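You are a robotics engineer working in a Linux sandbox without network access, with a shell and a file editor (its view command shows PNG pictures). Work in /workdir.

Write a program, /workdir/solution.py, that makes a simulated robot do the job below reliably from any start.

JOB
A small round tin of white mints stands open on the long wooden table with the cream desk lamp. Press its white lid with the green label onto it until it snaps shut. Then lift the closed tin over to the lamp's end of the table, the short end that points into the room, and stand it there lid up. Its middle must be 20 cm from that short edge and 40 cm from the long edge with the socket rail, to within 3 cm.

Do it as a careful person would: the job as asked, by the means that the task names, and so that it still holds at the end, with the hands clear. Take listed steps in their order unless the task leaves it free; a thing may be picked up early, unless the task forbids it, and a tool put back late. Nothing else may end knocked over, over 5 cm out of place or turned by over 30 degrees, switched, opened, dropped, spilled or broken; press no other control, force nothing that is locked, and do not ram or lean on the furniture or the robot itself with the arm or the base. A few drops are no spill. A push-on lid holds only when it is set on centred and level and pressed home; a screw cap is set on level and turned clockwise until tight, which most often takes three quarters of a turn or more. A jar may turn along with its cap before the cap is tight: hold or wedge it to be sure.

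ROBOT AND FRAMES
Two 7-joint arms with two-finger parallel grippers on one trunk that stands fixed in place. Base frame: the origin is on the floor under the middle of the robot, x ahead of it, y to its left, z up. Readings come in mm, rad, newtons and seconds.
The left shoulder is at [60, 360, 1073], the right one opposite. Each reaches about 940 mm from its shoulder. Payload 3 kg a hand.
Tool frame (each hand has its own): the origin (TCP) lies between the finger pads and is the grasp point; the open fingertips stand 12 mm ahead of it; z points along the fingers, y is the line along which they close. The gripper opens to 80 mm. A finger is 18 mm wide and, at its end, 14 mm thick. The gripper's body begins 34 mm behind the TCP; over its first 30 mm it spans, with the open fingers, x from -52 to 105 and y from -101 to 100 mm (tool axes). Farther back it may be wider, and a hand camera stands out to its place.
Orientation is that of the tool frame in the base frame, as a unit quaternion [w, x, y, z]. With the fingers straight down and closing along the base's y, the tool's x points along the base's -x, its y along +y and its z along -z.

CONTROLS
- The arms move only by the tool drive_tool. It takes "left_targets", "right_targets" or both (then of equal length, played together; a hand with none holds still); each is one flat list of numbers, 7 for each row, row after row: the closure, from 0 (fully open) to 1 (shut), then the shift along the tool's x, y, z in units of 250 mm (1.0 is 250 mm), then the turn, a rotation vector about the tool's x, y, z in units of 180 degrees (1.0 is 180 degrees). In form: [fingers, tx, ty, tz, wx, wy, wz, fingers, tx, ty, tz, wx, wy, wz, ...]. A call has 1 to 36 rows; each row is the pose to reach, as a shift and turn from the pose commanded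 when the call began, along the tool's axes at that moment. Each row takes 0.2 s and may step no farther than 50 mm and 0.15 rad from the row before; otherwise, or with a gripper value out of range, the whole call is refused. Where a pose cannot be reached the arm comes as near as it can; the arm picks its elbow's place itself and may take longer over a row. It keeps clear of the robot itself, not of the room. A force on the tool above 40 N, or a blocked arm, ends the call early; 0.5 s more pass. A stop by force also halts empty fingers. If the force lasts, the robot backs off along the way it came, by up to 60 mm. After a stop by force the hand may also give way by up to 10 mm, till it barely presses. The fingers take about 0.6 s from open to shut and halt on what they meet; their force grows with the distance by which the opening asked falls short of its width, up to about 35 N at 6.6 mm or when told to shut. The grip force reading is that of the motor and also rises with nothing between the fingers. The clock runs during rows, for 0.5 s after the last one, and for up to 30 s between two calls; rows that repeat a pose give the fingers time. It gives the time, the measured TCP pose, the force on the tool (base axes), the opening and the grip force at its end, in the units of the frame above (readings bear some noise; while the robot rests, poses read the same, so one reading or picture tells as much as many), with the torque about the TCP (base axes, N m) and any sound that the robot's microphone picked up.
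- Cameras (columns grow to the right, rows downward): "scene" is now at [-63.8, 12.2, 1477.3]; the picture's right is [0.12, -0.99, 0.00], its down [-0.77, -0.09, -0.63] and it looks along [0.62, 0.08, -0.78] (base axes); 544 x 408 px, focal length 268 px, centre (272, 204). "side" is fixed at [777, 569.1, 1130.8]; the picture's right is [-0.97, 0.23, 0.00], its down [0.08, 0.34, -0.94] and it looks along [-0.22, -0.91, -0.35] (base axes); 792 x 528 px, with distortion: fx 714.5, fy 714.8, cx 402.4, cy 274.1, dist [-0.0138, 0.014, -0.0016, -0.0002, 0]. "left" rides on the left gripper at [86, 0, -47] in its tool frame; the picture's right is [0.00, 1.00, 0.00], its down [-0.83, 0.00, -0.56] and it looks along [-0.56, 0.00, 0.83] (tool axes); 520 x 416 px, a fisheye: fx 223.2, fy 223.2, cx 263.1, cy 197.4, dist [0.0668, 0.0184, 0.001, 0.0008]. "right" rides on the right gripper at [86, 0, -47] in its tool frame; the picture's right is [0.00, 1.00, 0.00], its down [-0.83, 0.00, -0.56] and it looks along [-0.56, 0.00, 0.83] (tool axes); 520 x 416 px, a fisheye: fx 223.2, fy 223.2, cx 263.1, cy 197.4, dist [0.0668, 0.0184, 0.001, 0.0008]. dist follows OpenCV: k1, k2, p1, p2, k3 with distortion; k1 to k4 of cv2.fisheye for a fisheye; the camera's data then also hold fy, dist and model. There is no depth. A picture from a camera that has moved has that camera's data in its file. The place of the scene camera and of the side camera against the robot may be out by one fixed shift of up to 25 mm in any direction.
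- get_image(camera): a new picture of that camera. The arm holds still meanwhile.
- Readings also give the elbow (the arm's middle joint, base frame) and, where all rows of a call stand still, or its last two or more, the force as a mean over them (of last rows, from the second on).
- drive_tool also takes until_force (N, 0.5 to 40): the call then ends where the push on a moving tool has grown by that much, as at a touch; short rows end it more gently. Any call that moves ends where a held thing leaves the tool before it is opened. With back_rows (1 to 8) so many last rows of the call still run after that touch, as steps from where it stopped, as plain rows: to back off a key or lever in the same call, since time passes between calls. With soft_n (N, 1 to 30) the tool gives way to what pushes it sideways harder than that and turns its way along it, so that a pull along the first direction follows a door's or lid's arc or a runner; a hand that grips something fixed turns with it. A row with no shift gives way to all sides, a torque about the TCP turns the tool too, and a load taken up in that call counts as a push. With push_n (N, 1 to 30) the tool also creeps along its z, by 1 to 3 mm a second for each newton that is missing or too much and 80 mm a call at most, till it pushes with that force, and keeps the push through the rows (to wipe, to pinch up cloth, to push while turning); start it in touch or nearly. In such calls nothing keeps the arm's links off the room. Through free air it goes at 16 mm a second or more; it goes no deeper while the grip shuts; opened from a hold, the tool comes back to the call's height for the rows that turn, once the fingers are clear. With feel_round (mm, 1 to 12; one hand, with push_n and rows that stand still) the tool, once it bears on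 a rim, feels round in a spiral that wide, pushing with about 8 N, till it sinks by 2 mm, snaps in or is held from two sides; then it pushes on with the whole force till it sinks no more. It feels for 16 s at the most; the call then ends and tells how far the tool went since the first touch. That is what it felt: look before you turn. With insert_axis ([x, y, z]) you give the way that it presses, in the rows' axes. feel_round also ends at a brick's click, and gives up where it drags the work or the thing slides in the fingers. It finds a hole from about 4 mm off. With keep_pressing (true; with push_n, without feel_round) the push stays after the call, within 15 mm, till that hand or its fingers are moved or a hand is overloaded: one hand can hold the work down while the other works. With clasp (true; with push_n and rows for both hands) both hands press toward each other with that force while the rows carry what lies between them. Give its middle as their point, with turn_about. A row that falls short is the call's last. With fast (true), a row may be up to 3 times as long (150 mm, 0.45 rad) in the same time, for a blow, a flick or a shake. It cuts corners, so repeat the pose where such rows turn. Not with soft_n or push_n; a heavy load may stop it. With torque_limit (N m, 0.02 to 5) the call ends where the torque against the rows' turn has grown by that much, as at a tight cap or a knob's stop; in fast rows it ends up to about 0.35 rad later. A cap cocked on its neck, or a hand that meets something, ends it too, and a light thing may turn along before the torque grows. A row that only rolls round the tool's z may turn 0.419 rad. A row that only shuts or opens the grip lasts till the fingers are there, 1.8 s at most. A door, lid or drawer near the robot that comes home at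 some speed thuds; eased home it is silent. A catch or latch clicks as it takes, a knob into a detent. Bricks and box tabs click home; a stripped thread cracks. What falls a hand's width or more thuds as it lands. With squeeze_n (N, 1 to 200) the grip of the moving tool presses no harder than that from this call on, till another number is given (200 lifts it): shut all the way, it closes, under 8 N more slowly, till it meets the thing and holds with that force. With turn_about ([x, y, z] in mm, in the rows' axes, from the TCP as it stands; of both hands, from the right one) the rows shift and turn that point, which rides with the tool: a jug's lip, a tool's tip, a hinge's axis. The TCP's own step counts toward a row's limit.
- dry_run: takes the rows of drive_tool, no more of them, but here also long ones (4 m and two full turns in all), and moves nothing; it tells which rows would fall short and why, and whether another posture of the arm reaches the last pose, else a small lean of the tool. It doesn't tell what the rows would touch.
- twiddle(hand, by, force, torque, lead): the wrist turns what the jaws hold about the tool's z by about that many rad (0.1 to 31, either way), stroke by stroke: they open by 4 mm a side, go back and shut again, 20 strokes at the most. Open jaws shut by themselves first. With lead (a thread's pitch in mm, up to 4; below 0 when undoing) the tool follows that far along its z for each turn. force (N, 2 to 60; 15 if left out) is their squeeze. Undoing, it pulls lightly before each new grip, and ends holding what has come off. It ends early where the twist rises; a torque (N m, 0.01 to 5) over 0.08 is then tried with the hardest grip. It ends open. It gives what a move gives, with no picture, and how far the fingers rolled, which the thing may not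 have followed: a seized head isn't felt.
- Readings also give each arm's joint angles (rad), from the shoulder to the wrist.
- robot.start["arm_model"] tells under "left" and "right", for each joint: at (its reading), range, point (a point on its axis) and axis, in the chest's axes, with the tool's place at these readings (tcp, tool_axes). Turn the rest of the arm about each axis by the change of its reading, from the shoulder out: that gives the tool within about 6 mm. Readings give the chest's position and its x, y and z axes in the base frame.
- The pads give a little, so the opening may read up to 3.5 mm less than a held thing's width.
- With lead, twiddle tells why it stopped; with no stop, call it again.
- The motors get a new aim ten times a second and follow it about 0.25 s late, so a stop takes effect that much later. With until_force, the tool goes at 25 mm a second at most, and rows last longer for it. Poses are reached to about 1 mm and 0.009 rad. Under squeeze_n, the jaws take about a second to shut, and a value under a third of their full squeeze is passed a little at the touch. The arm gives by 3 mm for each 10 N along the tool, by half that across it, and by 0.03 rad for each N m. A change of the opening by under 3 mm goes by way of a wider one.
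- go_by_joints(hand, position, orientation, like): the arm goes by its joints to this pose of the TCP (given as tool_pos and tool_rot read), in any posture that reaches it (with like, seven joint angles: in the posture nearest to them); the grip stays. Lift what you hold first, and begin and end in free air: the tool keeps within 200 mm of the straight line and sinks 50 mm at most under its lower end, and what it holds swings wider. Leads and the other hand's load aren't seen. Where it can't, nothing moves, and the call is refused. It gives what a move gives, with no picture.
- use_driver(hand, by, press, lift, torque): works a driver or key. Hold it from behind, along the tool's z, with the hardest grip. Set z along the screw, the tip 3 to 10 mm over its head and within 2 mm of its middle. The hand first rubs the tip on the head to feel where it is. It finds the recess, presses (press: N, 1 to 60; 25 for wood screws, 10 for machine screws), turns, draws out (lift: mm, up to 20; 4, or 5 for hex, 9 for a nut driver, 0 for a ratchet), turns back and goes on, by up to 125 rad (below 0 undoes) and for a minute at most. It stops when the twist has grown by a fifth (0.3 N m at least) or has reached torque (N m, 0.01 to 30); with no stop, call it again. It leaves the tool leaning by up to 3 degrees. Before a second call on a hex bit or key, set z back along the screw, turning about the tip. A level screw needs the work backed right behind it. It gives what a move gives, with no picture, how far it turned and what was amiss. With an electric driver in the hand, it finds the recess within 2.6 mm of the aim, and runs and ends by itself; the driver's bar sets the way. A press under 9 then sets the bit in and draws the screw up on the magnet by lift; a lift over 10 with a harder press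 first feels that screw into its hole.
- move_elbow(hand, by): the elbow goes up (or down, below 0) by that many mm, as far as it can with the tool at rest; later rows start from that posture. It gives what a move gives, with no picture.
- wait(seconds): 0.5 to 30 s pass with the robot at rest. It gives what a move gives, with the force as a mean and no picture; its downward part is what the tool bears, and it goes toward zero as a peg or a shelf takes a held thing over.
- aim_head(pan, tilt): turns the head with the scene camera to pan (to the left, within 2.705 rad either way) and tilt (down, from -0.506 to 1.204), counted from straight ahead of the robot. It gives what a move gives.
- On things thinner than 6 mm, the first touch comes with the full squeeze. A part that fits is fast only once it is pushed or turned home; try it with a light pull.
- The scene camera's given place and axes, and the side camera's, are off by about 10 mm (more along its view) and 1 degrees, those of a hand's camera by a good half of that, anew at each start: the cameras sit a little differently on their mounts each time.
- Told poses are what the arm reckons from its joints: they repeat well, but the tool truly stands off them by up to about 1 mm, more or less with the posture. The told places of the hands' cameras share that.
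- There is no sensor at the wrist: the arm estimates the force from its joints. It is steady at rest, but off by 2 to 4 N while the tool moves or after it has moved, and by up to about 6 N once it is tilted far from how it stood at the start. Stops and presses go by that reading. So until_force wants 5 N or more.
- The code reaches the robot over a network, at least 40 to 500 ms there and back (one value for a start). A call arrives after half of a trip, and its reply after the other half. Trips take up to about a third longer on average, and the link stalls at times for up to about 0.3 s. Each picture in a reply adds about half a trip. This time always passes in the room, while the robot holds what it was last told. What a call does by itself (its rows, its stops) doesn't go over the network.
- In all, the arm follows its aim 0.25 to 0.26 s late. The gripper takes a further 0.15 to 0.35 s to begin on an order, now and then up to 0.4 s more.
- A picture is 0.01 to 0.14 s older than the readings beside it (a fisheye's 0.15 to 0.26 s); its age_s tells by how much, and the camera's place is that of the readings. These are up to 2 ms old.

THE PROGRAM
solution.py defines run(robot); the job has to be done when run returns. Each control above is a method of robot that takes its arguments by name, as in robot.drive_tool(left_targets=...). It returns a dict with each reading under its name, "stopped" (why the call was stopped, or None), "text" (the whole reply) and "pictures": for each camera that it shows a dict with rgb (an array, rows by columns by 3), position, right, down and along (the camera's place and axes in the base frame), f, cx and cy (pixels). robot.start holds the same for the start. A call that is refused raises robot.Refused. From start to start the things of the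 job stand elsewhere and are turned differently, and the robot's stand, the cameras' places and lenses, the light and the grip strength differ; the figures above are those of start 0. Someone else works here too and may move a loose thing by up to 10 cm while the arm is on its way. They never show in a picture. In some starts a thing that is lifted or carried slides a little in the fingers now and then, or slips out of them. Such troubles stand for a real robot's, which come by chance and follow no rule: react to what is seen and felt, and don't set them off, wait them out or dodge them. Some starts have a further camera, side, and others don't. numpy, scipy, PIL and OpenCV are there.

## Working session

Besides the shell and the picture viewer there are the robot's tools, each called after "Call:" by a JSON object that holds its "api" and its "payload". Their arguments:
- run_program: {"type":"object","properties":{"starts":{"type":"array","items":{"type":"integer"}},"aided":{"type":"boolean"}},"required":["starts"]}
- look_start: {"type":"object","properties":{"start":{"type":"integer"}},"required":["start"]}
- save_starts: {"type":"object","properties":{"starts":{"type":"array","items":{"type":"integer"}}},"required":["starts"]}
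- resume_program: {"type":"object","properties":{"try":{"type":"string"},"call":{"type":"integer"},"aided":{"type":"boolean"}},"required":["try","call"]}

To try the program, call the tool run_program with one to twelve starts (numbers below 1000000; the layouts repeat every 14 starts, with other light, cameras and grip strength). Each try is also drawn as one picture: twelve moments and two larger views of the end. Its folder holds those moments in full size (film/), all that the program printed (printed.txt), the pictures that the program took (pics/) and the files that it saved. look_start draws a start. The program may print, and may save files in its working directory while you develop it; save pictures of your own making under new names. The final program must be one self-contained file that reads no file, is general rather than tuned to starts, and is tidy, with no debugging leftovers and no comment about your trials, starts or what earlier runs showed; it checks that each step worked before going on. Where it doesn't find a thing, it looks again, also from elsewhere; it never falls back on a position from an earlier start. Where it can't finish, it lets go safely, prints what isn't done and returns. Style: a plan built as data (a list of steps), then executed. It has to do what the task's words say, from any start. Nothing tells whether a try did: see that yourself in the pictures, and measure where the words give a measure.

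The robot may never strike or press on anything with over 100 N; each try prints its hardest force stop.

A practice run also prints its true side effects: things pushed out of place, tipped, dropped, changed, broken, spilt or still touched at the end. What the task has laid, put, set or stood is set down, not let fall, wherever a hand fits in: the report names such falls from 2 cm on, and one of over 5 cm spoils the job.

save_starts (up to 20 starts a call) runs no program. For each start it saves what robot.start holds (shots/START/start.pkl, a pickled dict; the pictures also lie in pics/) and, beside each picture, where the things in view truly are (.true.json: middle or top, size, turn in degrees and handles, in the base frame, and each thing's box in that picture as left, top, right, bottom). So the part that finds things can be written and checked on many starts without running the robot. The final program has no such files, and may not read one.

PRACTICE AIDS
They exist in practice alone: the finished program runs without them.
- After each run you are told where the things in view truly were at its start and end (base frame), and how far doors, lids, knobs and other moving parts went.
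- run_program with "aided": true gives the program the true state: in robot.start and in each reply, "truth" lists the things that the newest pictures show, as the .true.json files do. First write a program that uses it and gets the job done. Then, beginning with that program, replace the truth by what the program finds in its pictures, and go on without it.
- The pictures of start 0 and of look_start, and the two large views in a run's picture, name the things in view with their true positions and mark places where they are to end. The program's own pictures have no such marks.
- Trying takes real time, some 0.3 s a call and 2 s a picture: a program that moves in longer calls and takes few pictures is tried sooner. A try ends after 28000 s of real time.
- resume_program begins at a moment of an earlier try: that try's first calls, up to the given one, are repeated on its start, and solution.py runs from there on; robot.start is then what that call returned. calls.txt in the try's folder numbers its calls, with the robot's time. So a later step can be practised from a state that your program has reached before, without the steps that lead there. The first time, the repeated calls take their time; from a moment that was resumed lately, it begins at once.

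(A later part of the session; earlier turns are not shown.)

```bash
cd /workdir; sed -n 1,520p main.py
```

```text
"""Press the lid onto the mint tin, then stand the tin at the lamp's end of the table.

Lengths are in mm and angles in degrees, in the robot's base frame. The hand
cameras do all the looking; each is first calibrated on the table's grain.
"""
from collections import namedtuple
from functools import cached_property, partial

import cv2
import numpy as np
from scipy.ndimage import gaussian_filter1d, map_coordinates
from scipy.optimize import least_squares
from scipy.spatial.transform import Rotation

# The job
FROM_SHORT_EDGE, FROM_RAIL_EDGE = 200.0, 400.0
PLACE_TOLERANCE = 10.0

# The things
DESK_HEIGHT = 750.0          # only a first guess: each camera measures it
TIN_RADIUS, TIN_HEIGHT, TIN_OUTLINE_HEIGHT = 34.0, 19.5, 18.3
LID_RADIUS, LID_HEIGHT, LABEL_RADIUS = 37.0, 7.0, 27.2
CLOSED_HEIGHT = 22.7

# The hands
OPEN, SHUT = 0.0, 1.0
TIP_AHEAD, TIP_HALF_WIDTH = 12.0, 9.0
EASY_LEAN, MOST_LEAN = 12, 23
TRAVEL_HEIGHT = 130.0        # of an empty hand above the table
CARRY_HEIGHT = 38.0          # of a held thing's underside above the table
TOUCH_FORCE = 6.0
PRESS_FORCES = (20.0, 28.0, 35.0)

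UP = np.array([0.0, 0.0, 1.0])
CELL = 4.0
GRID = np.stack(np.meshgrid(np.arange(150, 1250, CELL), np.arange(-650, 750, CELL)), -1)

Lid = namedtuple("Lid", "top axis")
Step = namedtuple("Step", "name action done attempts")


class Setback(Exception):
    """Something did not go as expected; the step may be tried again."""


# ---------------------------------------------------------------- geometry

def unit(v):
    return v / np.linalg.norm(v, axis=-1, keepdims=True)


def direction(heading):
    return np.array([np.cos(np.radians(heading)), np.sin(np.radians(heading))])


def bearing(v):
    return np.degrees(np.arctan2(v[1], v[0]))


def apart(a, b):
    """Horizontal distance."""
    return np.linalg.norm(np.asarray(a)[..., :2] - np.asarray(b)[..., :2], axis=-1)


def at_height(xy, z):
    xy = np.asarray(xy, float)[..., :2]
    return np.concatenate([xy, np.full(xy.shape[:-1] + (1,), float(z))], -1)


def tilt(axis):
    return np.degrees(np.arccos(min(axis[2], 1.0)))


def spokes(axis, count=90):
    """Unit vectors all round an upright axis."""
    first = unit(np.cross([0.0, 1.0, 0.0], axis))
    angle = np.arange(count) * 2 * np.pi / count
    return np.outer(np.cos(angle), first) + np.outer(np.sin(angle), np.cross(axis, first))


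def tool_axes(heading, lean):
    """Fingers down and leaning toward `heading`, with the camera behind them."""
    return Rotation.from_euler("ZY", [heading, 180.0 - lean], degrees=True).as_matrix()


def tip_drop(lean):
    """How far the lowest corner of a fingertip lies below the TCP."""
    return TIP_AHEAD * np.cos(np.radians(lean)) + TIP_HALF_WIDTH * abs(np.sin(np.radians(lean)))


# ---------------------------------------------------------------- pictures

class View:
    """A picture of a hand's fisheye camera, with the hand's pose when it was taken."""

    def __init__(self, picture, tcp, axes, opening, mount):
        self.rgb = np.asarray(picture["rgb"], np.float32)
        self.focal = np.array([picture["f"], picture.get("fy", picture["f"])])
        self.centre = np.array([picture["cx"], picture["cy"]])
        self.lens = np.r_[np.asarray(picture["dist"])[::-1], 1.0]
        told = np.column_stack([picture["right"], picture["down"], picture["along"]])
        self.told_axes = Rotation.from_matrix(told).as_matrix()
        self.told_place = np.array(picture["position"], float)
        self.tcp, self.tool, self.opening = tcp, axes, opening
        self.remount(mount)

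    def remount(self, mount):
        """Correct the told camera pose by a turn (rad) and a shift, in the camera's axes."""
        self.axes = self.told_axes @ Rotation.from_rotvec(mount[:3]).as_matrix()
        self.place = self.told_place + self.told_axes @ mount[3:]

    def project(self, points):
        local = (points - self.place) @ self.axes
        off = np.maximum(np.hypot(local[..., 0], local[..., 1]), 1e-9)
        angle = np.arctan2(off, local[..., 2])
        scale = angle * np.polyval(self.lens, angle ** 2) / off
        return local[..., :2] * scale[..., None] * self.focal + self.centre

    def rays(self, pixels):
        """Unit rays in the camera's axes."""
        flat = (pixels - self.centre) / self.focal
        bent = np.maximum(np.linalg.norm(flat, axis=-1, keepdims=True), 1e-9)
        angle = bent
        for _ in range(12):
            angle = bent / np.polyval(self.lens, angle ** 2)
        return np.concatenate([flat * np.sin(angle) / bent, np.cos(angle)], -1)

    def hit(self, rays, point, normal=UP):
        """Where rays meet the plane through `point`."""
        rays = rays @ self.axes.T
        return self.place + rays * ((point - self.place) @ normal / (rays @ normal))[..., None]

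    def clear(self, lid=None):
        """Mask of the pixels that neither the gripper nor the given lid hides."""
        height, width = self.rgb.shape[:2]
        pixels = np.stack(np.meshgrid(np.arange(width), np.arange(height)), -1)
        rays = self.rays(pixels) @ (self.tool.T @ self.axes).T
        mask = (apart(pixels, self.centre) < 255) & (rays[..., 2] > -0.36 * rays[..., 0])
        mask = np.pad(mask[3:-3, 3:-3], 3).astype(np.uint8)
        finger = np.array([[x, self.opening / 2 + y, z] for x in (-10, 10)
                           for y, z in ((-1, 13), (16, 13), (-1, -12), (28, -40), (5, -40))])
        bodies = [self.tcp + (finger * [1, side, 1]) @ self.tool.T for side in (-1, 1)]
        if lid is not None:
            rim = lid.top + (LID_RADIUS + 2) * spokes(lid.axis, 36)
            bodies.append(np.vstack([rim + lid.axis, rim - (LID_HEIGHT + 2) * lid.axis]))
        for body in bodies:
            cv2.fillConvexPoly(mask, cv2.convexHull(self.project(body).astype(np.int32)), 0)
        return mask

    def sample(self, image, points):
        """Values of a one-channel image where the points show."""
        return read_pixels(image, self.project(points))

    def sees(self, points, within):
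        near = np.linalg.norm(points - self.place, axis=-1) < within
        return near & (self.sample(self.clear(), points) > 0.99)

    @cached_property
    def wood(self):
        """1 where the colour is that of wood."""
        smooth = cv2.GaussianBlur(self.rgb, (0, 0), 1.5) + 4
        return (smooth[..., 1] < 0.75 * smooth[..., 0]).astype(np.float32)

    @cached_property
    def pale(self):
        """High on the white tin, low on wood."""
        return self.rgb[..., 2] - 0.5 * self.rgb[..., 0]

    @cached_property
    def brightness(self):
        return np.log(self.rgb[..., 0] + self.rgb[..., 1] + 20)

    @cached_property
    def rough_wood(self):
        """Near 1 on the table's coarse grain, near 0 on the smooth floor and all else."""
        grain = np.abs(band_pass(self.brightness, 1.0, 4.0))
        grain = cv2.medianBlur(np.clip(grain * 1000, 0, 255).astype(np.uint8), 13) * self.wood
        usual = np.percentile(grain[self.wood > 0], 80) if self.wood.any() else 1.0
        return np.clip(2.5 * grain / max(usual, 1.0) - 0.75, 0, 1).astype(np.float32)


def read_pixels(image, pixels):
    return map_coordinates(image, [pixels[..., 1], pixels[..., 0]], order=1, output=np.float32)


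def band_pass(image, fine, coarse):
    return cv2.GaussianBlur(image, (0, 0), fine) - cv2.GaussianBlur(image, (0, 0), coarse)


# ---------------------------------------------------------------- camera calibration

def peak_of(scores):
    """Place (column, row) of a clear inner maximum, to a fraction of a pixel, or None."""
    _, best, _, (u, v) = cv2.minMaxLoc(scores)
    if best < 0.6 or min(u, v) == 0 or max(u, v) == len(scores) - 1:
        return None
    near = scores[v - 1:v + 2, u - 1:u + 2]
    slope = np.array([near[1, 2] - near[1, 0], near[2, 1] - near[0, 1]]) / 2
    cross = (near[2, 2] + near[0, 0] - near[0, 2] - near[2, 0]) / 4
    bend = np.array([[near[1, 2] + near[1, 0] - 2 * best, cross],
                     [cross, near[2, 1] + near[0, 1] - 2 * best]])
    if np.linalg.det(bend) < 1e-6:
        return None
    shift = -np.linalg.solve(bend, slope)
    return np.array([u, v]) + shift if np.abs(shift).max() < 1.5 else None


def match_grain(views, middle, search, half=200, patch=16):
    """Rays of pairs of views that meet the same patch of the table round `middle`."""
    steps = np.arange(-half, half)
    plane = at_height(np.stack(np.meshgrid(steps, steps), -1), 0) + middle
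    maps = []
    for view in views:
        seen = view.sees(plane, 1.7 * (view.place[2] - middle[2])).astype(np.uint8)
        maps.append((band_pass(view.sample(view.brightness, plane), 0.8, 5),
                     cv2.erode(seen, np.ones((2 * patch + 1,) * 2))))
    wide = patch + search
    spots = range(wide, 2 * half - wide, 22)
    pairs = []
    for j, (second, second_seen) in enumerate(maps):
        for i, (first, first_seen) in enumerate(maps[:j]):
            found = []
            for u, v in ((u, v) for u in spots for v in spots
                         if first_seen[v, u] and second_seen[v, u]):
                peak = peak_of(cv2.matchTemplate(
                    second[v - wide:v + wide + 1, u - wide:u + wide + 1],
                    first[v - patch:v + patch + 1, u - patch:u + patch + 1],
                    cv2.TM_CCOEFF_NORMED))
                if peak is not None:
                    found.append([plane[v, u], plane[v, u] + at_height(peak - search, 0)])
            if found:
                found = np.array(found)
                pairs.append((i, j, views[i].rays(views[i].project(found[:, 0])),
                              views[j].rays(views[j].project(found[:, 1]))))
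    return pairs


def calibrate_mount(views, spot):
    """The camera's mounting error and the table's height, from views of one spot."""
    # Unknowns: the mount (6), the table's height, and a small pose error of each view (6 each).
    spread = np.r_[[0.02] * 3, [10.0] * 3, 30.0, ([0.0006] * 3 + [0.25] * 3) * len(views)]

    def gaps(scaled, pairs):
        x = scaled * spread
        for view, error in zip(views, x[7:].reshape(-1, 6)):
            view.remount(x[:6] + error)
        table = (DESK_HEIGHT + x[6]) * UP
        return np.concatenate([(views[i].hit(a, table) - views[j].hit(b, table))[:, :2]
                               for i, j, a, b in pairs])

    scaled = np.zeros(len(spread))
    for search, scales in ((30, (20, 6, 2)), (6, (2, 0.6)), (3, (0.5, 0.4))):
        pairs = match_grain(views, at_height(spot, DESK_HEIGHT + scaled[6] * spread[6]), search)
        if len(pairs) < len(views):
            raise Setback("the table's grain does not match between the pictures")
        for scale in scales:
            weight = 1 / np.hypot(scale, np.linalg.norm(gaps(scaled, pairs), axis=1, keepdims=True))
            scaled = least_squares(lambda s: np.r_[(gaps(s, pairs) * weight).ravel(), s],
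                                   scaled, max_nfev=4).x
        good = np.linalg.norm(gaps(scaled, pairs), axis=1) < 1.0
    if good.sum() < 80 or good.mean() < 0.6:
        raise Setback("the camera's calibration does not fit its pictures")
    x = scaled * spread
    return x[:6], DESK_HEIGHT + x[6]


# ---------------------------------------------------------------- the table

class Table:
    """The table's end: `across` runs from the near corner along the short edge to the rail,
    `inward` along the front edge."""

    def __init__(self, heading, front, short):
        self.heading = heading
        self.across, self.inward = direction(heading), direction(heading - 90)
        self.corner = front * self.across + short * self.inward

    def point(self, across, inward):
        return (self.corner + np.multiply.outer(across, self.across)
                + np.multiply.outer(inward, self.inward))

    def coordinates(self, xy):
        offset = xy[..., :2] - self.corner
        return offset @ self.across, offset @ self.inward


def strongest_rise(distances, values, strip=10):
    """Where `values` step up most along `distances`, and by how much in all."""
    cells = np.round((distances - distances.min()) / CELL).astype(int)
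    kernel = np.r_[np.ones(strip), 0, -np.ones(strip)]
    rise = np.convolve(np.bincount(cells, values), kernel, "same")
    return distances.min() + CELL * rise.argmax(), rise.max()


def rough_wood_map(views, z):
    """Grid points in view, and for each a value from -0.5 (not table) to 0.5 (table)."""
    plane = at_height(GRID, z)
    seen = np.array([view.sees(plane, 750) for view in views])
    wood = np.array([view.sample(view.rough_wood, plane) for view in views])
    known = seen.any(0)
    return GRID[known], (wood * seen).sum(0)[known] / seen.sum(0)[known] - 0.5


def find_corner(views, z):
    """The table's near corner, roughly."""
    points, wood = rough_wood_map(views, z)
    options = []
    for heading in np.arange(-20.0, 110.0):
        (front, first), (short, second) = (strongest_rise(points @ direction(h), wood)
                                           for h in (heading, heading - 90))
        options.append((min(first, second), first + second, Table(heading, front, short)))
    weaker, _, table = max(options, key=lambda option: option[1])
    if weaker < 150:
        raise Setback("no table corner in sight")
    return table


def refine_edge(views, z, start, end, inside, leeway=30, turns=np.arange(-3, 3.1, 0.25)):
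    """A point on the table's edge near the line start-end, and the turn of that line."""
    along = np.arange(-0.5, 0.5, 3 / apart(start, end))[:, None] * apart(start, end)
    middle, offsets = (start + end) / 2, np.arange(-leeway - 25, leeway + 26)
    strip = at_height(middle + along[..., None] * unit(end - start) + offsets[:, None] * inside, z)
    rise = np.zeros(strip.shape[:2])
    for view in views:
        step = gaussian_filter1d(view.sample(-view.pale, strip), 3, axis=1, order=1)
        rise += np.clip(step, -4, 4) * view.sees(strip, 700).all(1, keepdims=True)
    hand = np.sign(unit(end - start) @ [inside[1], -inside[0]])
    rows = np.broadcast_to(np.arange(len(along))[:, None], (len(along), 2 * leeway + 1))
    scores = np.array([
        map_coordinates(rise, [rows, np.arange(25, 2 * leeway + 26)
                               + hand * along * np.tan(np.radians(turn))], order=1).sum(0)
        for turn in turns])
    turn, offset = np.unravel_index(scores.argmax(), scores.shape)
    if scores.max() < 15 or offset in (0, 2 * leeway):
        raise Setback("an edge of the table is not plain to see")
    return middle + (offset - leeway) * inside, turns[turn]


def measure_table(views, z):
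    """The table's end, and its width from the front edge to the edge with the rail."""
    rough = find_corner(views, z)
    on_front, front_turn = refine_edge(views, z, rough.point(0, 0), rough.point(0, 550), rough.across)
    on_short, short_turn = refine_edge(views, z, rough.point(0, 0), rough.point(750, 0), rough.inward)
    if abs(front_turn - short_turn) > 2:
        raise Setback("the table's edges do not come out square")
    heading = rough.heading + (front_turn + short_turn) / 2
    table = Table(heading, on_front @ direction(heading), on_short @ direction(heading - 90))
    points, wood = rough_wood_map(views, z)
    across, inward = table.coordinates(points)
    end = (inward > 0) & (inward < 350) & (across > FROM_RAIL_EDGE)
    if not end.any():
        raise Setback("the edge with the rail is not in sight")
    width = -strongest_rise(-across[end], wood[end])[0]
    on_rear, _ = refine_edge(views, z, table.point(width, 0), table.point(width, 350),
                             -table.across, leeway=40, turns=[0.0])
    return table, table.coordinates(on_rear)[0]


# ---------------------------------------------------------------- the lid and the tin

def trace_edges(view, image, points, outward, tangent, reach):
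    """The steepest fall of `image` across an outline, within `reach` pixels of each point."""
    pixels = view.project(points)
    along = unit(view.project(points + 0.1 * tangent) - pixels)
    normal = along[:, ::-1] * [1, -1]
    normal *= np.sign(((view.project(points + 0.1 * outward) - pixels) * normal).sum(1))[:, None]
    offsets = np.arange(-reach - 3, reach + 3.1, 0.25)
    line = pixels[:, None] + offsets[:, None] * normal[:, None]
    profile = sum(read_pixels(image, line + k * along[:, None]) for k in (-1, 0, 1)) / 3
    fall = -4 * gaussian_filter1d(profile, 3, axis=1, order=1, mode="nearest")
    best = 12 + fall[:, 12:-12].argmax(1)
    before, peak, after = (fall[np.arange(len(best)), best + k] for k in (-1, 0, 1))
    found = (peak > 2.0) & (peak >= np.maximum(before, after))
    offset = offsets[best] + 0.125 * (before - after) / np.minimum(before - 2 * peak + after, -1e-6)
    return pixels + offset[:, None] * normal, normal, found


def fit_outline(view, image, clear, outline, guess, spread):
    """Fit outline(x) to the edges; gives x, the points in view and those that lie on an edge."""
    x = guess
    for reach in (4.0, 2.0, 1.5):
        points, outward, tangent = outline(x)
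        edge, normal, found = trace_edges(view, image, points, outward, tangent, reach)
        seen = view.sample(clear, points) > 0.99
        found &= seen

        def misses(x):
            return ((view.project(outline(x)[0]) - edge) * normal).sum(1)[found]

        x = least_squares(lambda x: np.r_[misses(x), 0.3 * (x - guess) / spread], x,
                          loss="cauchy", f_scale=reach / 4).x
    return x, seen.sum(), (np.abs(misses(x)) < 0.8).sum()


def label_outline(x):
    axis = unit(np.r_[x[3:], 1.0])
    outward = spokes(axis)
    return x[:3] + LABEL_RADIUS * outward, outward, np.cross(axis, outward)


def fit_label(view, clear, border, z):
    """The lid whose label has the given border pixels, or None if it is no lid."""
    rays = view.rays(border)
    if (rays @ view.axes[2]).max() > -0.05:
        return None
    flat = view.hit(rays, z * UP)
    middle = (flat.min(0) + flat.max(0)) / 2
    guess = view.place + (middle - view.place) * LABEL_RADIUS / apart(flat, middle).mean()
    if not -60 < guess[2] - z < 160:
        return None

    def off_circle(x):
        on_lid = view.hit(rays, x[:3], unit(np.r_[x[3:], 1.0]))
        return np.r_[np.linalg.norm(on_lid - x[:3], axis=1) - LABEL_RADIUS, x[3:]]

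    guess = least_squares(off_circle, np.r_[guess, 0, 0], loss="soft_l1", max_nfev=30).x
    red = view.rgb[..., 0]
    x, seen, good = fit_outline(view, -red, clear, label_outline, guess,
                                np.array([10, 10, 10, 0.2, 0.2]))
    points, outward, _ = label_outline(x)
    lid = Lid(x[:3], unit(np.r_[x[3:], 1.0]))
    ring, label = (np.median(view.sample(red, points + k * outward)) for k in (5, -2.5))
    slack = 0.05 * np.linalg.norm(lid.top - view.place)
    plausible = (good >= max(50, 0.75 * seen) and ring > 1.3 * label and tilt(lid.axis) < 50
                 and -slack < lid.top[2] - z < 100)
    return lid if plausible else None


def find_lid(view, z):
    """The lid, by its round green label on white, or None."""
    red, green, blue = cv2.split(cv2.GaussianBlur(view.rgb, (0, 0), 0.7))
    clear = view.clear()
    mask = ((green > 1.12 * red + 3) & (green > 0.95 * blue)).astype(np.uint8) & clear
    mask = cv2.morphologyEx(mask, cv2.MORPH_CLOSE, np.ones((3, 3)))
    blobs = cv2.findContours(mask, cv2.RETR_EXTERNAL, cv2.CHAIN_APPROX_NONE)[0]
    for blob in sorted(blobs, key=cv2.contourArea, reverse=True)[:8]:
        hull = cv2.convexHull(blob)
        if cv2.contourArea(hull) > 120 and len(hull) >= 8:
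            lid = fit_label(view, clear, hull[:, 0].astype(float), z)
            if lid is not None:
                return lid
    return None


def tin_outline(view, foot):
    """The tin's outline as seen from the camera: offsets from its foot, outward, tangent."""
    outward = spokes(UP)
    sight = at_height(view.place - foot, 0)
    height = np.where(outward @ sight > TIN_RADIUS, 0.0, TIN_OUTLINE_HEIGHT)
    tangent = np.cross(UP, outward)
    cosine = TIN_RADIUS / max(np.linalg.norm(sight), 1e-6)
    if cosine < 0.75:
        for side in (-1, 1):
            flank = cosine * unit(sight) + side * np.sqrt(1 - cosine ** 2) * np.cross(UP, unit(sight))
            outward = np.vstack([outward, np.tile(flank, (8, 1))])
            tangent = np.vstack([tangent, np.tile(UP, (8, 1))])
            height = np.r_[height, np.linspace(0.1, 0.9, 8) * TIN_OUTLINE_HEIGHT]
    return TIN_RADIUS * outward + np.outer(height, UP), outward, tangent


def fit_tin(view, clear, guess, leeway=12):
    """The foot of a tin that stands near `guess`, and its number of edge points; or None."""
    offsets, outward, _ = tin_outline(view, guess)
    steps = np.arange(-leeway, leeway + 1, 1.5)
    feet = guess + at_height(np.stack(np.meshgrid(steps, steps), -1).reshape(-1, 2), 0)
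    points = feet[:, None] + offsets
    gap = 0.6 + np.linalg.norm(guess - view.place) / 150
    step = view.sample(view.pale, points - gap * outward) - view.sample(view.pale, points + gap * outward)
    guess = feet[(np.clip(step, -25, 25) * view.sample(clear, points)).sum(1).argmax()]
    offsets, outward, tangent = tin_outline(view, guess)
    foot, seen, good = fit_outline(view, view.pale, clear, lambda x: (x + offsets, outward, tangent),
                                   guess, np.array([10, 10, 1.0]))
    inside = foot + 0.8 * offsets
    shown = view.sample(clear, inside) > 0.99
    plausible = (good >= max(18, 0.6 * seen) and shown.any()
                 and view.sample(view.wood, inside)[shown].mean() < 0.3
                 and abs(foot[2] - guess[2]) < 3 + 0.02 * np.linalg.norm(foot - view.place))
    return (foot, good) if plausible else None


def find_tin(view, z, lid, table, expected=None):
    """The foot of the open tin, a white round thing on the wood, or None."""
    clear = view.clear(lid)
    fit = None if expected is None else fit_tin(view, clear, at_height(expected, z))
    if fit is not None:
        return fit[0]
    plane = at_height(GRID, z + TIN_HEIGHT / 2)
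    seen = view.sample(clear, plane) * (np.linalg.norm(plane - view.place, axis=-1) < 520)
    white = ((0.5 - view.sample(view.wood, plane)) * seen).astype(np.float32)
    radius = CELL * np.hypot(*np.mgrid[-14:15, -14:15])
    disc, ring = radius < TIN_RADIUS - 4, (radius > TIN_RADIUS + 8) & (radius < TIN_RADIUS + 22)
    score = cv2.filter2D(white, -1, disc / disc.sum() - ring / ring.sum())
    score *= np.minimum(*table.coordinates(GRID)) > 0
    peaks = np.argwhere((score > 0.3) & (score == cv2.dilate(score, np.ones((9, 9)))))
    peaks = sorted(map(tuple, peaks), key=lambda peak: -score[peak])[:4]
    fits = [fit_tin(view, clear, at_height(GRID[peak], z), 18) for peak in peaks]
    fits = [fit for fit in fits if fit is not None]
    return max(fits, key=lambda fit: fit[1])[0] if fits else None


# ---------------------------------------------------------------- the hands

class Hand:
    """One arm with its gripper and camera. Its orientation is a heading and a lean."""

    def __init__(self, robot, name):
        self.robot, self.name = robot, name
        self.side = 1 if name == "left" else -1
        self.reply = robot.start
        self.aim, self.aim_axes = self.position, self.axes
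        self.grip = OPEN
        self.parked = False
        self.mount, self.table_z = np.zeros(6), DESK_HEIGHT
        self.calibrated = False
        self.views = []
        model = robot.start["arm_model"][name]
        joints = np.array(model["point"])
        self.shoulder = joints[0] + robot.start["chest position"]
        self.span = (np.linalg.norm(joints[3] - joints[0])
                     + np.linalg.norm(joints[4] - joints[3]) - 7.0)
```

```bash
cd /workdir; sed -n 520,1200p main.py
```

```text
                     + np.linalg.norm(joints[4] - joints[3]) - 7.0)
        wrist = np.array(model["tcp"]) - joints[4]
        self.wrist_back = abs(wrist @ model["axis"][6])
        self.wrist_aside = np.sqrt(wrist @ wrist - self.wrist_back ** 2)

    @property
    def position(self):
        return np.array(self.reply[f"{self.name}_tool_pos"], float)

    @property
    def axes(self):
        return Rotation.from_quat(np.roll(self.reply[f"{self.name}_tool_rot"], -1)).as_matrix()

    @property
    def heading(self):
        return bearing(self.aim_axes[:, 1]) - 90

    @property
    def lean(self):
        return np.degrees(np.arcsin(self.aim_axes[2, 0])) * -1

    @property
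    def opening(self):
        return self.reply[f"{self.name}_opening"]

    @property
    def holding(self):
        return self.grip == SHUT and self.opening > 2 * TIN_RADIUS - 8

    def facing(self, xy):
        """The heading from the shoulder to a place."""
        return bearing(xy[:2] - self.shoulder[:2])

    def reaches(self, xy, heading, lean):
        """Whether the fingertips get down to the table there."""
        fingers = tool_axes(heading, lean)[:, 2]
        tcp = at_height(xy, self.table_z + tip_drop(lean))
        back = self.shoulder - (tcp - self.wrist_back * fingers)
        aside = np.linalg.norm(np.cross(back, fingers)) - self.wrist_aside
        return np.hypot(aside, back @ fingers) <= self.span

    def least_lean(self, *places):
        """The least lean that reaches all the places; infinite if none does."""
        return next((lean for lean in range(MOST_LEAN + 1)
                     if all(self.reaches(xy, self.facing(xy), lean) for xy in places)), np.inf)

    def drive(self, position, axes, shares, **options):
        """Go the given shares of the straight way to a pose, one row each."""
        start, start_axes = self.aim, self.aim_axes
        shift = start_axes.T @ (position - start)
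        turn = Rotation.from_matrix(start_axes.T @ axes).as_rotvec()
        rows = [[self.grip, *(share * shift / 250), *(share * turn / np.pi)] for share in shares]
        targets = {f"{self.name}_targets": [float(value) for row in rows for value in row]}
        self.reply = self.robot.drive_tool(**targets, **options)
        self.parked = False
        self.aim, self.aim_axes = position, axes
        stopped = self.reply["stopped"]
        if stopped:
            self.aim = self.position
            if np.linalg.norm(turn) > 0.01:
                self.aim_axes = self.axes
        if self.grip == SHUT and stopped and "left the tool" in stopped:
            raise Setback("the thing slipped out of the fingers")
        return stopped

    def move(self, position, heading=None, lean=None):
        """Go through free air, starting and ending gently."""
        axes = tool_axes(self.heading if heading is None else heading,
                         self.lean if lean is None else lean)
        angle = Rotation.from_matrix(self.aim_axes.T @ axes).magnitude()
        pace = 28 if self.grip == SHUT else 48
        count = int(1.6 * max(np.linalg.norm(position - self.aim) / pace, angle / 0.14)) + 2
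        if count > 36:
            half = Rotation.from_matrix([self.aim_axes, axes]).mean().as_matrix()
            self.move((self.aim + position) / 2, bearing(half[:, 1]) - 90,
                      -np.degrees(np.arcsin(half[2, 0])))
            return self.move(position, bearing(axes[:, 1]) - 90, -np.degrees(np.arcsin(axes[2, 0])))
        stopped = self.drive(position, axes, (1 - np.cos(np.linspace(0, np.pi, count + 1)[1:])) / 2)
        if stopped:
            raise Setback(f"the {self.name} hand was stopped: {stopped}")
        if np.linalg.norm(self.position - position) > 8:
            raise Setback(f"the {self.name} hand fell short of its aim")

    def nudge(self, shift, lean=None):
        self.move(self.aim + shift, lean=lean)

    def travel(self, position, heading, lean=0.0):
        """Go somewhere with an empty hand, clear above the things on the table."""
        height = self.table_z + TRAVEL_HEIGHT
        if apart(self.aim, position) > 60:
            if self.aim[2] < height - 20:
                self.move(at_height(self.aim, height))
            if position[2] < height - 20:
                self.move(at_height(position, height), heading, lean)
        self.move(position, heading, lean)

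    def park(self):
        if not self.parked:
            self.travel(np.array([470.0, self.side * 390.0, DESK_HEIGHT + 250]), 0.0)
            self.parked = True

    def lower(self, depth, pace, force=TOUCH_FORCE):
        """Go straight down by `pace` a row; true if that ends at a touch."""
        count = int(np.clip(np.ceil(depth / pace), 1, 36))
        return bool(self.drive(self.aim - depth * UP, self.aim_axes,
                               np.linspace(0, 1, count + 1)[1:], until_force=force))

    def set_grip(self, grip):
        self.grip = grip
        self.drive(self.aim, self.aim_axes, [0] * 4)

    def look(self):
        self.reply = self.robot.wait(seconds=0.5)
        picture = self.robot.get_image(camera=self.name)["pictures"][self.name]
        return View(picture, self.position, self.axes, self.opening, self.mount)


# ---------------------------------------------------------------- the job

class Job:
    """What is known of the scene, and the actions that the plan is made of."""

    def __init__(self, robot):
        self.left, self.right = self.hands = Hand(robot, "left"), Hand(robot, "right")
        self.table = self.goal = None
        self.lid = self.tin = None
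        self.closed = self.placed = self.confirmed = False
        self.clutter = np.ones(GRID.shape[:2], np.float32)

    def use(self, hand):
        """Get the other hand out of the way."""
        (self.right if hand is self.left else self.left).park()
        return hand

    # Looking

    def note_clutter(self, view, z):
        plane = at_height(GRID, z)
        seen = view.sees(plane, 450)
        self.clutter[seen] = 0.35 * self.clutter[seen] + 0.65 * (1 - view.sample(view.wood, plane)[seen])

    def observe(self, hand):
        """Take a picture and note where the lid and the open tin are; gives those that it shows."""
        view = hand.look()
        self.note_clutter(view, hand.table_z)
        lid = find_lid(view, hand.table_z)
        tin = find_tin(view, hand.table_z, lid, self.table, self.tin)
        if lid is not None:
            self.lid = lid
        if tin is not None:
            self.tin = tin
        if lid is not None and not hand.holding and np.linalg.norm(lid.top - view.place) < 330:
            height = lid.top[2] - hand.table_z
            if height < CLOSED_HEIGHT - 7:
                self.closed = False
            elif tin is None:
                self.tin = at_height(lid.top, hand.table_z)
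        return lid, tin

    def find_table(self, attempt):
        """Look down from both hands, from higher up and farther back each time."""
        for hand in self.hands:
            hand.move(at_height(hand.aim, max(hand.aim[2], DESK_HEIGHT + 230)))
        for hand in self.hands:
            hand.move(np.array([520.0 - 50 * attempt, hand.side * 190.0,
                                DESK_HEIGHT + 290 + 40 * attempt]), -hand.side * 15.0, 0.0)
        for hand in self.hands:
            hand.views.append(hand.look())
        self.table = find_corner(self.left.views + self.right.views, DESK_HEIGHT)

    def calibrate(self, hand, attempt):
        """See one spot of the table from several sides, and work out how the camera sits."""
        self.use(hand)
        spot = self.table.point(220 + 30 * attempt, 230 - 30 * attempt)
        heading = hand.facing(spot)
        views = []
        for turn, lean, ahead, height in ((0, 0, 0, 230), (55, 0, 0, 130), (0, 20, 40, 130),
                                          (-55, 0, 0, 130), (0, -18, -50, 110)):
            hand.travel(at_height(spot + ahead * direction(heading), hand.table_z + height),
                        heading + turn, lean)
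            views.append(hand.look())
        hand.mount, hand.table_z = calibrate_mount(views, spot - 20 * direction(heading))
        hand.views += views
        for view in hand.views:
            view.remount(hand.mount)
            self.note_clutter(view, hand.table_z)
        hand.calibrated = True

    def measure_goal(self, attempt):
        """Look along the short edge toward the rail, and measure from those two edges."""
        hand = self.use(self.left)
        spot = self.table.point(370 - 40 * attempt, 110 + 30 * attempt)
        hand.travel(at_height(spot, hand.table_z + 290), self.table.heading - 5 * attempt, 20.0)
        hand.views.append(hand.look())
        self.table, width = measure_table(hand.views, hand.table_z)
        if not 600 < width < 1000:
            raise Setback("the table's end does not measure as a short edge")
        self.goal = self.table.point(width - FROM_RAIL_EDGE, FROM_SHORT_EDGE)
        print(f"goal {self.goal.round(1)}, table {width:.0f} wide")

    def search(self, attempt):
        """Look over the table from one place after another till tin and lid are both found."""
        places = [self.table.point(across + 40 * attempt, inward) for across, inward in
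                  ((200, 250), (150, 480), (130, 130), (350, 200), (330, 380), (90, 350))]
        for xy in places:
            hand = min(self.hands, key=lambda hand: apart(xy, hand.shoulder) - 60 * (not hand.parked))
            heading = hand.facing(xy)
            distance = min(apart(xy, hand.shoulder), 740)
            self.use(hand).travel(at_height(hand.shoulder[:2] + distance * direction(heading),
                                            hand.table_z + 190 - 25 * attempt), heading, 8.0)
            self.observe(hand)
            if self.things_known():
                print(f"lid {self.lid.top.round(1)}, tin {self.tin.round(1)}")
                return
        raise Setback("the " + ("lid" if self.lid is None else "tin") + " is not to be seen")

    def things_known(self):
        return self.lid is not None and self.tin is not None

    # Choosing

    def clutter_at(self, points):
        return read_pixels(self.clutter, (points[..., :2] - GRID[0, 0]) / CELL)

    def choose_heading(self, hand, xy, lean, slope=np.zeros(2)):
        """A heading at which the fingers have room, and close across a tilted lid's slope."""
        fingers = np.array([[x, side * y] for x in (-12, 0, 12) for y in (48, 54, 60) for side in (-1, 1)])
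        camera = np.array([[x, y] for x in (-80, -100, -120) for y in (-20, 0, 20)])

        def cost(heading):
            plan = np.array([direction(heading), direction(heading + 90)])
            return (self.clutter_at(xy[:2] + fingers @ plan).mean()
                    + self.clutter_at(xy[:2] + camera @ plan).mean() * (lean > EASY_LEAN)
                    + 5 * abs(slope @ plan[1]) + 0.006 * abs(heading - hand.facing(xy)))

        headings = [h for h in hand.facing(xy) + np.arange(-80, 81, 10) if hand.reaches(xy, h, lean)]
        if not headings:
            raise Setback(f"the {hand.name} hand does not reach there as it leans")
        return min(headings, key=cost)

    def free_spot(self, near, reachers, avoid=()):
        """The bare spot of the table nearest to `near` that all (hand, lean) pairs reach."""
        disc = (CELL * np.hypot(*np.mgrid[-16:17, -16:17]) < 64).astype(np.float32)
        cost = 1500 * cv2.filter2D(self.clutter, -1, disc / disc.sum()) + apart(GRID, near)
        cost[np.minimum(*self.table.coordinates(GRID)) < 100] = np.inf
        for xy in avoid:
            cost[apart(GRID, xy) < 130] = np.inf
        cost, spots = cost[::3, ::3].ravel(), GRID[::3, ::3].reshape(-1, 2)
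        for index in np.argsort(cost)[:np.isfinite(cost).sum()]:
            xy = spots[index]
            if all(hand.reaches(xy + 30 * direction(hand.facing(xy)), hand.facing(xy), lean)
                   for hand, lean in reachers):
                return xy
        raise Setback("no free spot within reach")

    def choose_carrier(self, source, target, avoid=()):
        """Hand and lean for a carry, and a spot to hand over at if the other hand must go on."""
        def best(*places):
            return min(self.hands, key=lambda hand: (
                hand.least_lean(*places), max(apart(xy, hand.shoulder) for xy in places)))

        hand, first, second = best(source, target), best(source), best(target)
        relayed = max(first.least_lean(source), second.least_lean(target))
        if not np.isfinite(relayed):
            raise Setback("neither hand reaches that far")
        if hand.least_lean(source, target) <= max(EASY_LEAN, relayed + 5):
            return hand, hand.least_lean(source, target), None
        spot = self.free_spot((source[:2] + target[:2]) / 2, [(first, 0), (second, 0)], avoid)
        return first, first.least_lean(source), spot

    # Handling

    def hover_over_lid(self, hand, lean):
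        """Centre the open fingers just above the lid; false if the lid is now somewhere else."""
        lean = min(lean + 2, MOST_LEAN) if lean else 0
        for gap in (60, 12, 12, 12):
            aimed = self.lid
            if gap > 12:
                heading = self.choose_heading(hand, aimed.top, lean, aimed.axis[:2])
            hand.travel(aimed.top + (gap + tip_drop(lean)) * UP, heading, lean)
            lid, _ = self.observe(hand)
            if lid is None:
                self.lid = None
                raise Setback("the lid is not where it was")
            if apart(lid.top, aimed.top) > 20 or np.linalg.norm(lid.axis - aimed.axis) > 0.15:
                return False
            if gap == 12 and apart(lid.top, hand.position) < 1.5:
                break
        return True

    def pick_up(self, hand):
        """Grip the lid below the fingers by its rim, and lift it."""
        top = self.lid.top
        on_table = top[2] - hand.table_z < LID_HEIGHT + 3.5
        tips = top[2] - (13.0 if self.closed else LID_HEIGHT + 1.0)
        hand.nudge(at_height(top - hand.position, -6))
        if hand.lower(hand.position[2] - tip_drop(hand.lean) - max(tips, hand.table_z + 4), 1.5):
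            raise Setback("a finger met something on the way down")
        if on_table:
            if not hand.lower(10, 0.6):
                raise Setback("the fingers did not find the table")
            hand.nudge(0.8 * UP)
        hand.set_grip(SHUT)
        if not hand.holding:
            raise Setback("the fingers closed on nothing")
        height = CLOSED_HEIGHT if self.closed else LID_HEIGHT
        hand.nudge((hand.table_z + CARRY_HEIGHT + height - top[2]) * UP)

    def held_lid(self, hand):
        """Look again with the lid in hand; gives the lid and, if it shows, the open tin."""
        lid, tin = self.observe(hand)
        if not hand.holding or lid is None or np.linalg.norm(lid.top - hand.position) > 25:
            raise Setback("the lid is no longer in the fingers")
        return lid, tin

    def carry(self, hand, xy):
        """Bring the middle of the held lid over a place, at its present height."""
        lid, _ = self.held_lid(hand)
        heading = self.choose_heading(hand, xy, hand.lean)
        offset = tool_axes(heading, hand.lean) @ hand.axes.T @ (lid.top - hand.position)
        hand.move(at_height(xy[:2] - offset[:2], hand.aim[2]), heading)

    def level(self, hand, lid):
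        """The lean that levels the held lid, and the lid's top from the TCP at that lean."""
        slope = np.degrees(np.arcsin(lid.axis[:2] @ direction(hand.heading)))
        lean = hand.lean + (slope if abs(slope) > 1 else 0)
        lean = np.clip(lean, -15, MOST_LEAN + 2)
        turn = tool_axes(hand.heading, lean) @ tool_axes(hand.heading, hand.lean).T
        return lean, turn @ (lid.top - hand.position)

    def put_down(self, hand):
        """Lower the held thing till the table bears it, and let go."""
        lid, _ = self.held_lid(hand)
        lean, offset = self.level(hand, lid)
        if hand.reaches(hand.aim, hand.heading, lean):
            hand.nudge(lid.top - offset - hand.position, lean)
        gap = lid.top[2] - hand.table_z - (CLOSED_HEIGHT if self.closed else LID_HEIGHT)
        before = hand.position[2]
        touched = gap > 9 and hand.lower(gap - 8, 3)
        if not (touched or hand.lower(18, 0.8)) or before - hand.position[2] < gap - 12:
            raise Setback("the thing did not come to rest on the table")
        self.let_go(hand)

    def let_go(self, hand):
        hand.set_grip(OPEN)
        hand.nudge(55 * UP)
        self.lid = None
        self.observe(hand)

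    def line_up(self, hand):
        """Hold the lid level and centred just above the open tin."""
        gap = None
        for _ in range(7):
            lid, tin = self.held_lid(hand)
            if tin is None:
                self.tin = None
                raise Setback("the tin is not where it was")
            miss = apart(lid.top, tin)
            print(f"  lid {(lid.top - tin).round(1)} from the tin, tilted {tilt(lid.axis):.1f}")
            if gap == 9 and miss < 0.7 and tilt(lid.axis) < 2:
                return
            if miss > 15:
                hand.nudge((hand.table_z + CARRY_HEIGHT + LID_HEIGHT - lid.top[2]) * UP)
                self.carry(hand, tin)
                gap = None
                continue
            gap = 9
            lean, offset = self.level(hand, lid)
            target = tin + (TIN_HEIGHT + gap + LID_HEIGHT) * UP - offset
            if not hand.reaches(target - 4 * at_height(direction(hand.heading), 0), hand.heading, lean):
                raise Setback("the lid sits askew in the fingers")
            hand.nudge(target - hand.position, lean)
        if miss > 1.5 or tilt(lid.axis) > 3:
            raise Setback("the lid does not line up with the tin")

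    def press_home(self, hand):
        """Set the lid on the tin and press, harder each time, till it snaps; true if it did."""
        above = hand.aim
        seat = hand.position[2] - (self.lid.top[2] - self.tin[2] - CLOSED_HEIGHT)
        if hand.lower(hand.position[2] - seat + 8, 1.0) and hand.position[2] < seat + 6:
            print(f"  touch {hand.position[2] - seat:.1f}")
            lid, _ = self.held_lid(hand)
            print(f"  seated {(lid.top - self.tin).round(1)} tilted {tilt(lid.axis):.1f}")
            rest = hand.aim
            for force in PRESS_FORCES if tilt(lid.axis) < 3 else ():
                if not hand.lower(30, 1.5, force):
                    hand.move(rest)
                print(f"  press {force}: {hand.position[2] - seat:.1f}", hand.reply.get("heard"))
                if self.snapped(hand):
                    return True
        hand.move(above + 15 * UP)
        return False

    def snapped(self, hand):
        return "snap" in str(hand.reply.get("heard"))

    def fetch_lid(self, target, avoid=()):
        """Pick up the lid (and a tin that is fast on it) with a hand that gets it to target()."""
        for _ in range(6):
            closed = self.closed
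            hand, lean, relay = self.choose_carrier(self.lid.top, target(), avoid)
            if not self.hover_over_lid(self.use(hand), lean):
                continue
            if closed != self.closed:
                raise Setback("the lid is off the tin again")
            self.pick_up(hand)
            if self.closed and self.held_lid(hand)[1] is not None:
                self.closed = False
                raise Setback("the lid came off without the tin")
            if relay is None:
                return hand
            self.carry(hand, relay)
            self.put_down(hand)
            if self.lid is None:
                break
        raise Setback("the lid could not be picked up")

    def close_tin(self, attempt):
        hand = self.fetch_lid(lambda: self.tin, [self.tin])
        self.carry(hand, self.tin)
        for _ in range(3):
            self.line_up(hand)
            if self.press_home(hand):
                self.closed = True
                self.let_go(hand)
                return
        raise Setback("the lid did not snap shut")

    def place_tin(self, attempt):
        hand = self.fetch_lid(lambda: self.goal)
        self.carry(hand, self.goal)
        self.put_down(hand)

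    def tin_placed(self):
        return (self.closed and self.lid is not None and tilt(self.lid.axis) < 6
                and apart(self.lid.top, self.goal) < PLACE_TOLERANCE)

    def withdraw(self, attempt):
        """Look once more from higher up, and take both hands away."""
        hand = min(self.hands, key=lambda hand: apart(hand.aim, self.goal))
        hand.travel(at_height(self.goal - 50 * direction(hand.facing(self.goal)),
                              hand.table_z + TRAVEL_HEIGHT), hand.facing(self.goal))
        self.lid = None
        self.observe(hand)
        if self.tin_placed():
            for hand in self.hands:
                hand.park()

    def hands_clear(self):
        return all(hand.parked for hand in self.hands)

    def recover(self):
        """After a setback: set down what is held, free the hands and look afresh."""
        for hand in self.hands:
            refused = []
            while hand.holding and len(refused) < 3:
                try:
                    hand.move(at_height(hand.aim, max(hand.aim[2], hand.table_z + CARRY_HEIGHT + 14)))
                    tin = [] if self.closed or self.tin is None else [self.tin]
                    refused.append(self.free_spot(hand.aim, [(hand, hand.lean)], tin + refused))
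                    self.carry(hand, refused[-1])
                    self.put_down(hand)
                except Setback:
                    refused.append(hand.aim[:2])
            if hand.holding:
                hand.lower(70, 2)
            if not hand.parked and hand.calibrated:
                if not hand.holding and hand.aim[2] < hand.table_z + 50:
                    hand.nudge(30 * UP)
                hand.set_grip(OPEN)
                hand.move(at_height(hand.aim, max(hand.aim[2], hand.table_z + TRAVEL_HEIGHT)))
                self.lid = self.tin = None
                self.observe(hand)


# ---------------------------------------------------------------- the plan

def make_plan(job):
    return [
        Step("find the table", job.find_table, lambda: job.table is not None, 3),
        Step("calibrate the left camera", partial(job.calibrate, job.left),
             lambda: job.left.calibrated, 3),
        Step("measure where the tin is to stand", job.measure_goal, lambda: job.goal is not None, 3),
        Step("calibrate the right camera", partial(job.calibrate, job.right),
             lambda: job.right.calibrated, 3),
        Step("find the tin and its lid", job.search, job.things_known, 3),
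        Step("press the lid onto the tin till it snaps", job.close_tin, lambda: job.closed, 8),
        Step("stand the closed tin at the lamp's end", job.place_tin, job.tin_placed, 8),
        Step("take the hands clear", job.withdraw, job.hands_clear, 4),
    ]


def execute(plan, recover, troubles):
    """Always work on the first step whose check fails; gives the steps that stay undone."""
    failures = dict.fromkeys((step.name for step in plan), 0)
    for _ in range(40):
        step = next((step for step in plan if not step.done()), None)
        if step is None or failures[step.name] >= step.attempts:
            break
        print(step.name)
        try:
            step.action(failures[step.name])
        except troubles as trouble:
            print(f"  setback: {trouble}")
            try:
                recover()
            except troubles as trouble:
                print(f"  setback while recovering: {trouble}")
        failures[step.name] += not step.done()
    return [step for step in plan if not step.done()]


def run(robot):
    job = Job(robot)
    troubles = (Setback, robot.Refused)
    undone = execute(make_plan(job), job.recover, troubles)
    if not undone:
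        print(f"done: the closed tin stands {apart(job.lid.top, job.goal):.0f} mm from its place")
        return
    for hand in job.hands:
        try:
            hand.park()
        except troubles as trouble:
            print(f"  the {hand.name} hand stays where it is: {trouble}")
    print("not done: " + "; ".join(step.name for step in undone))
```

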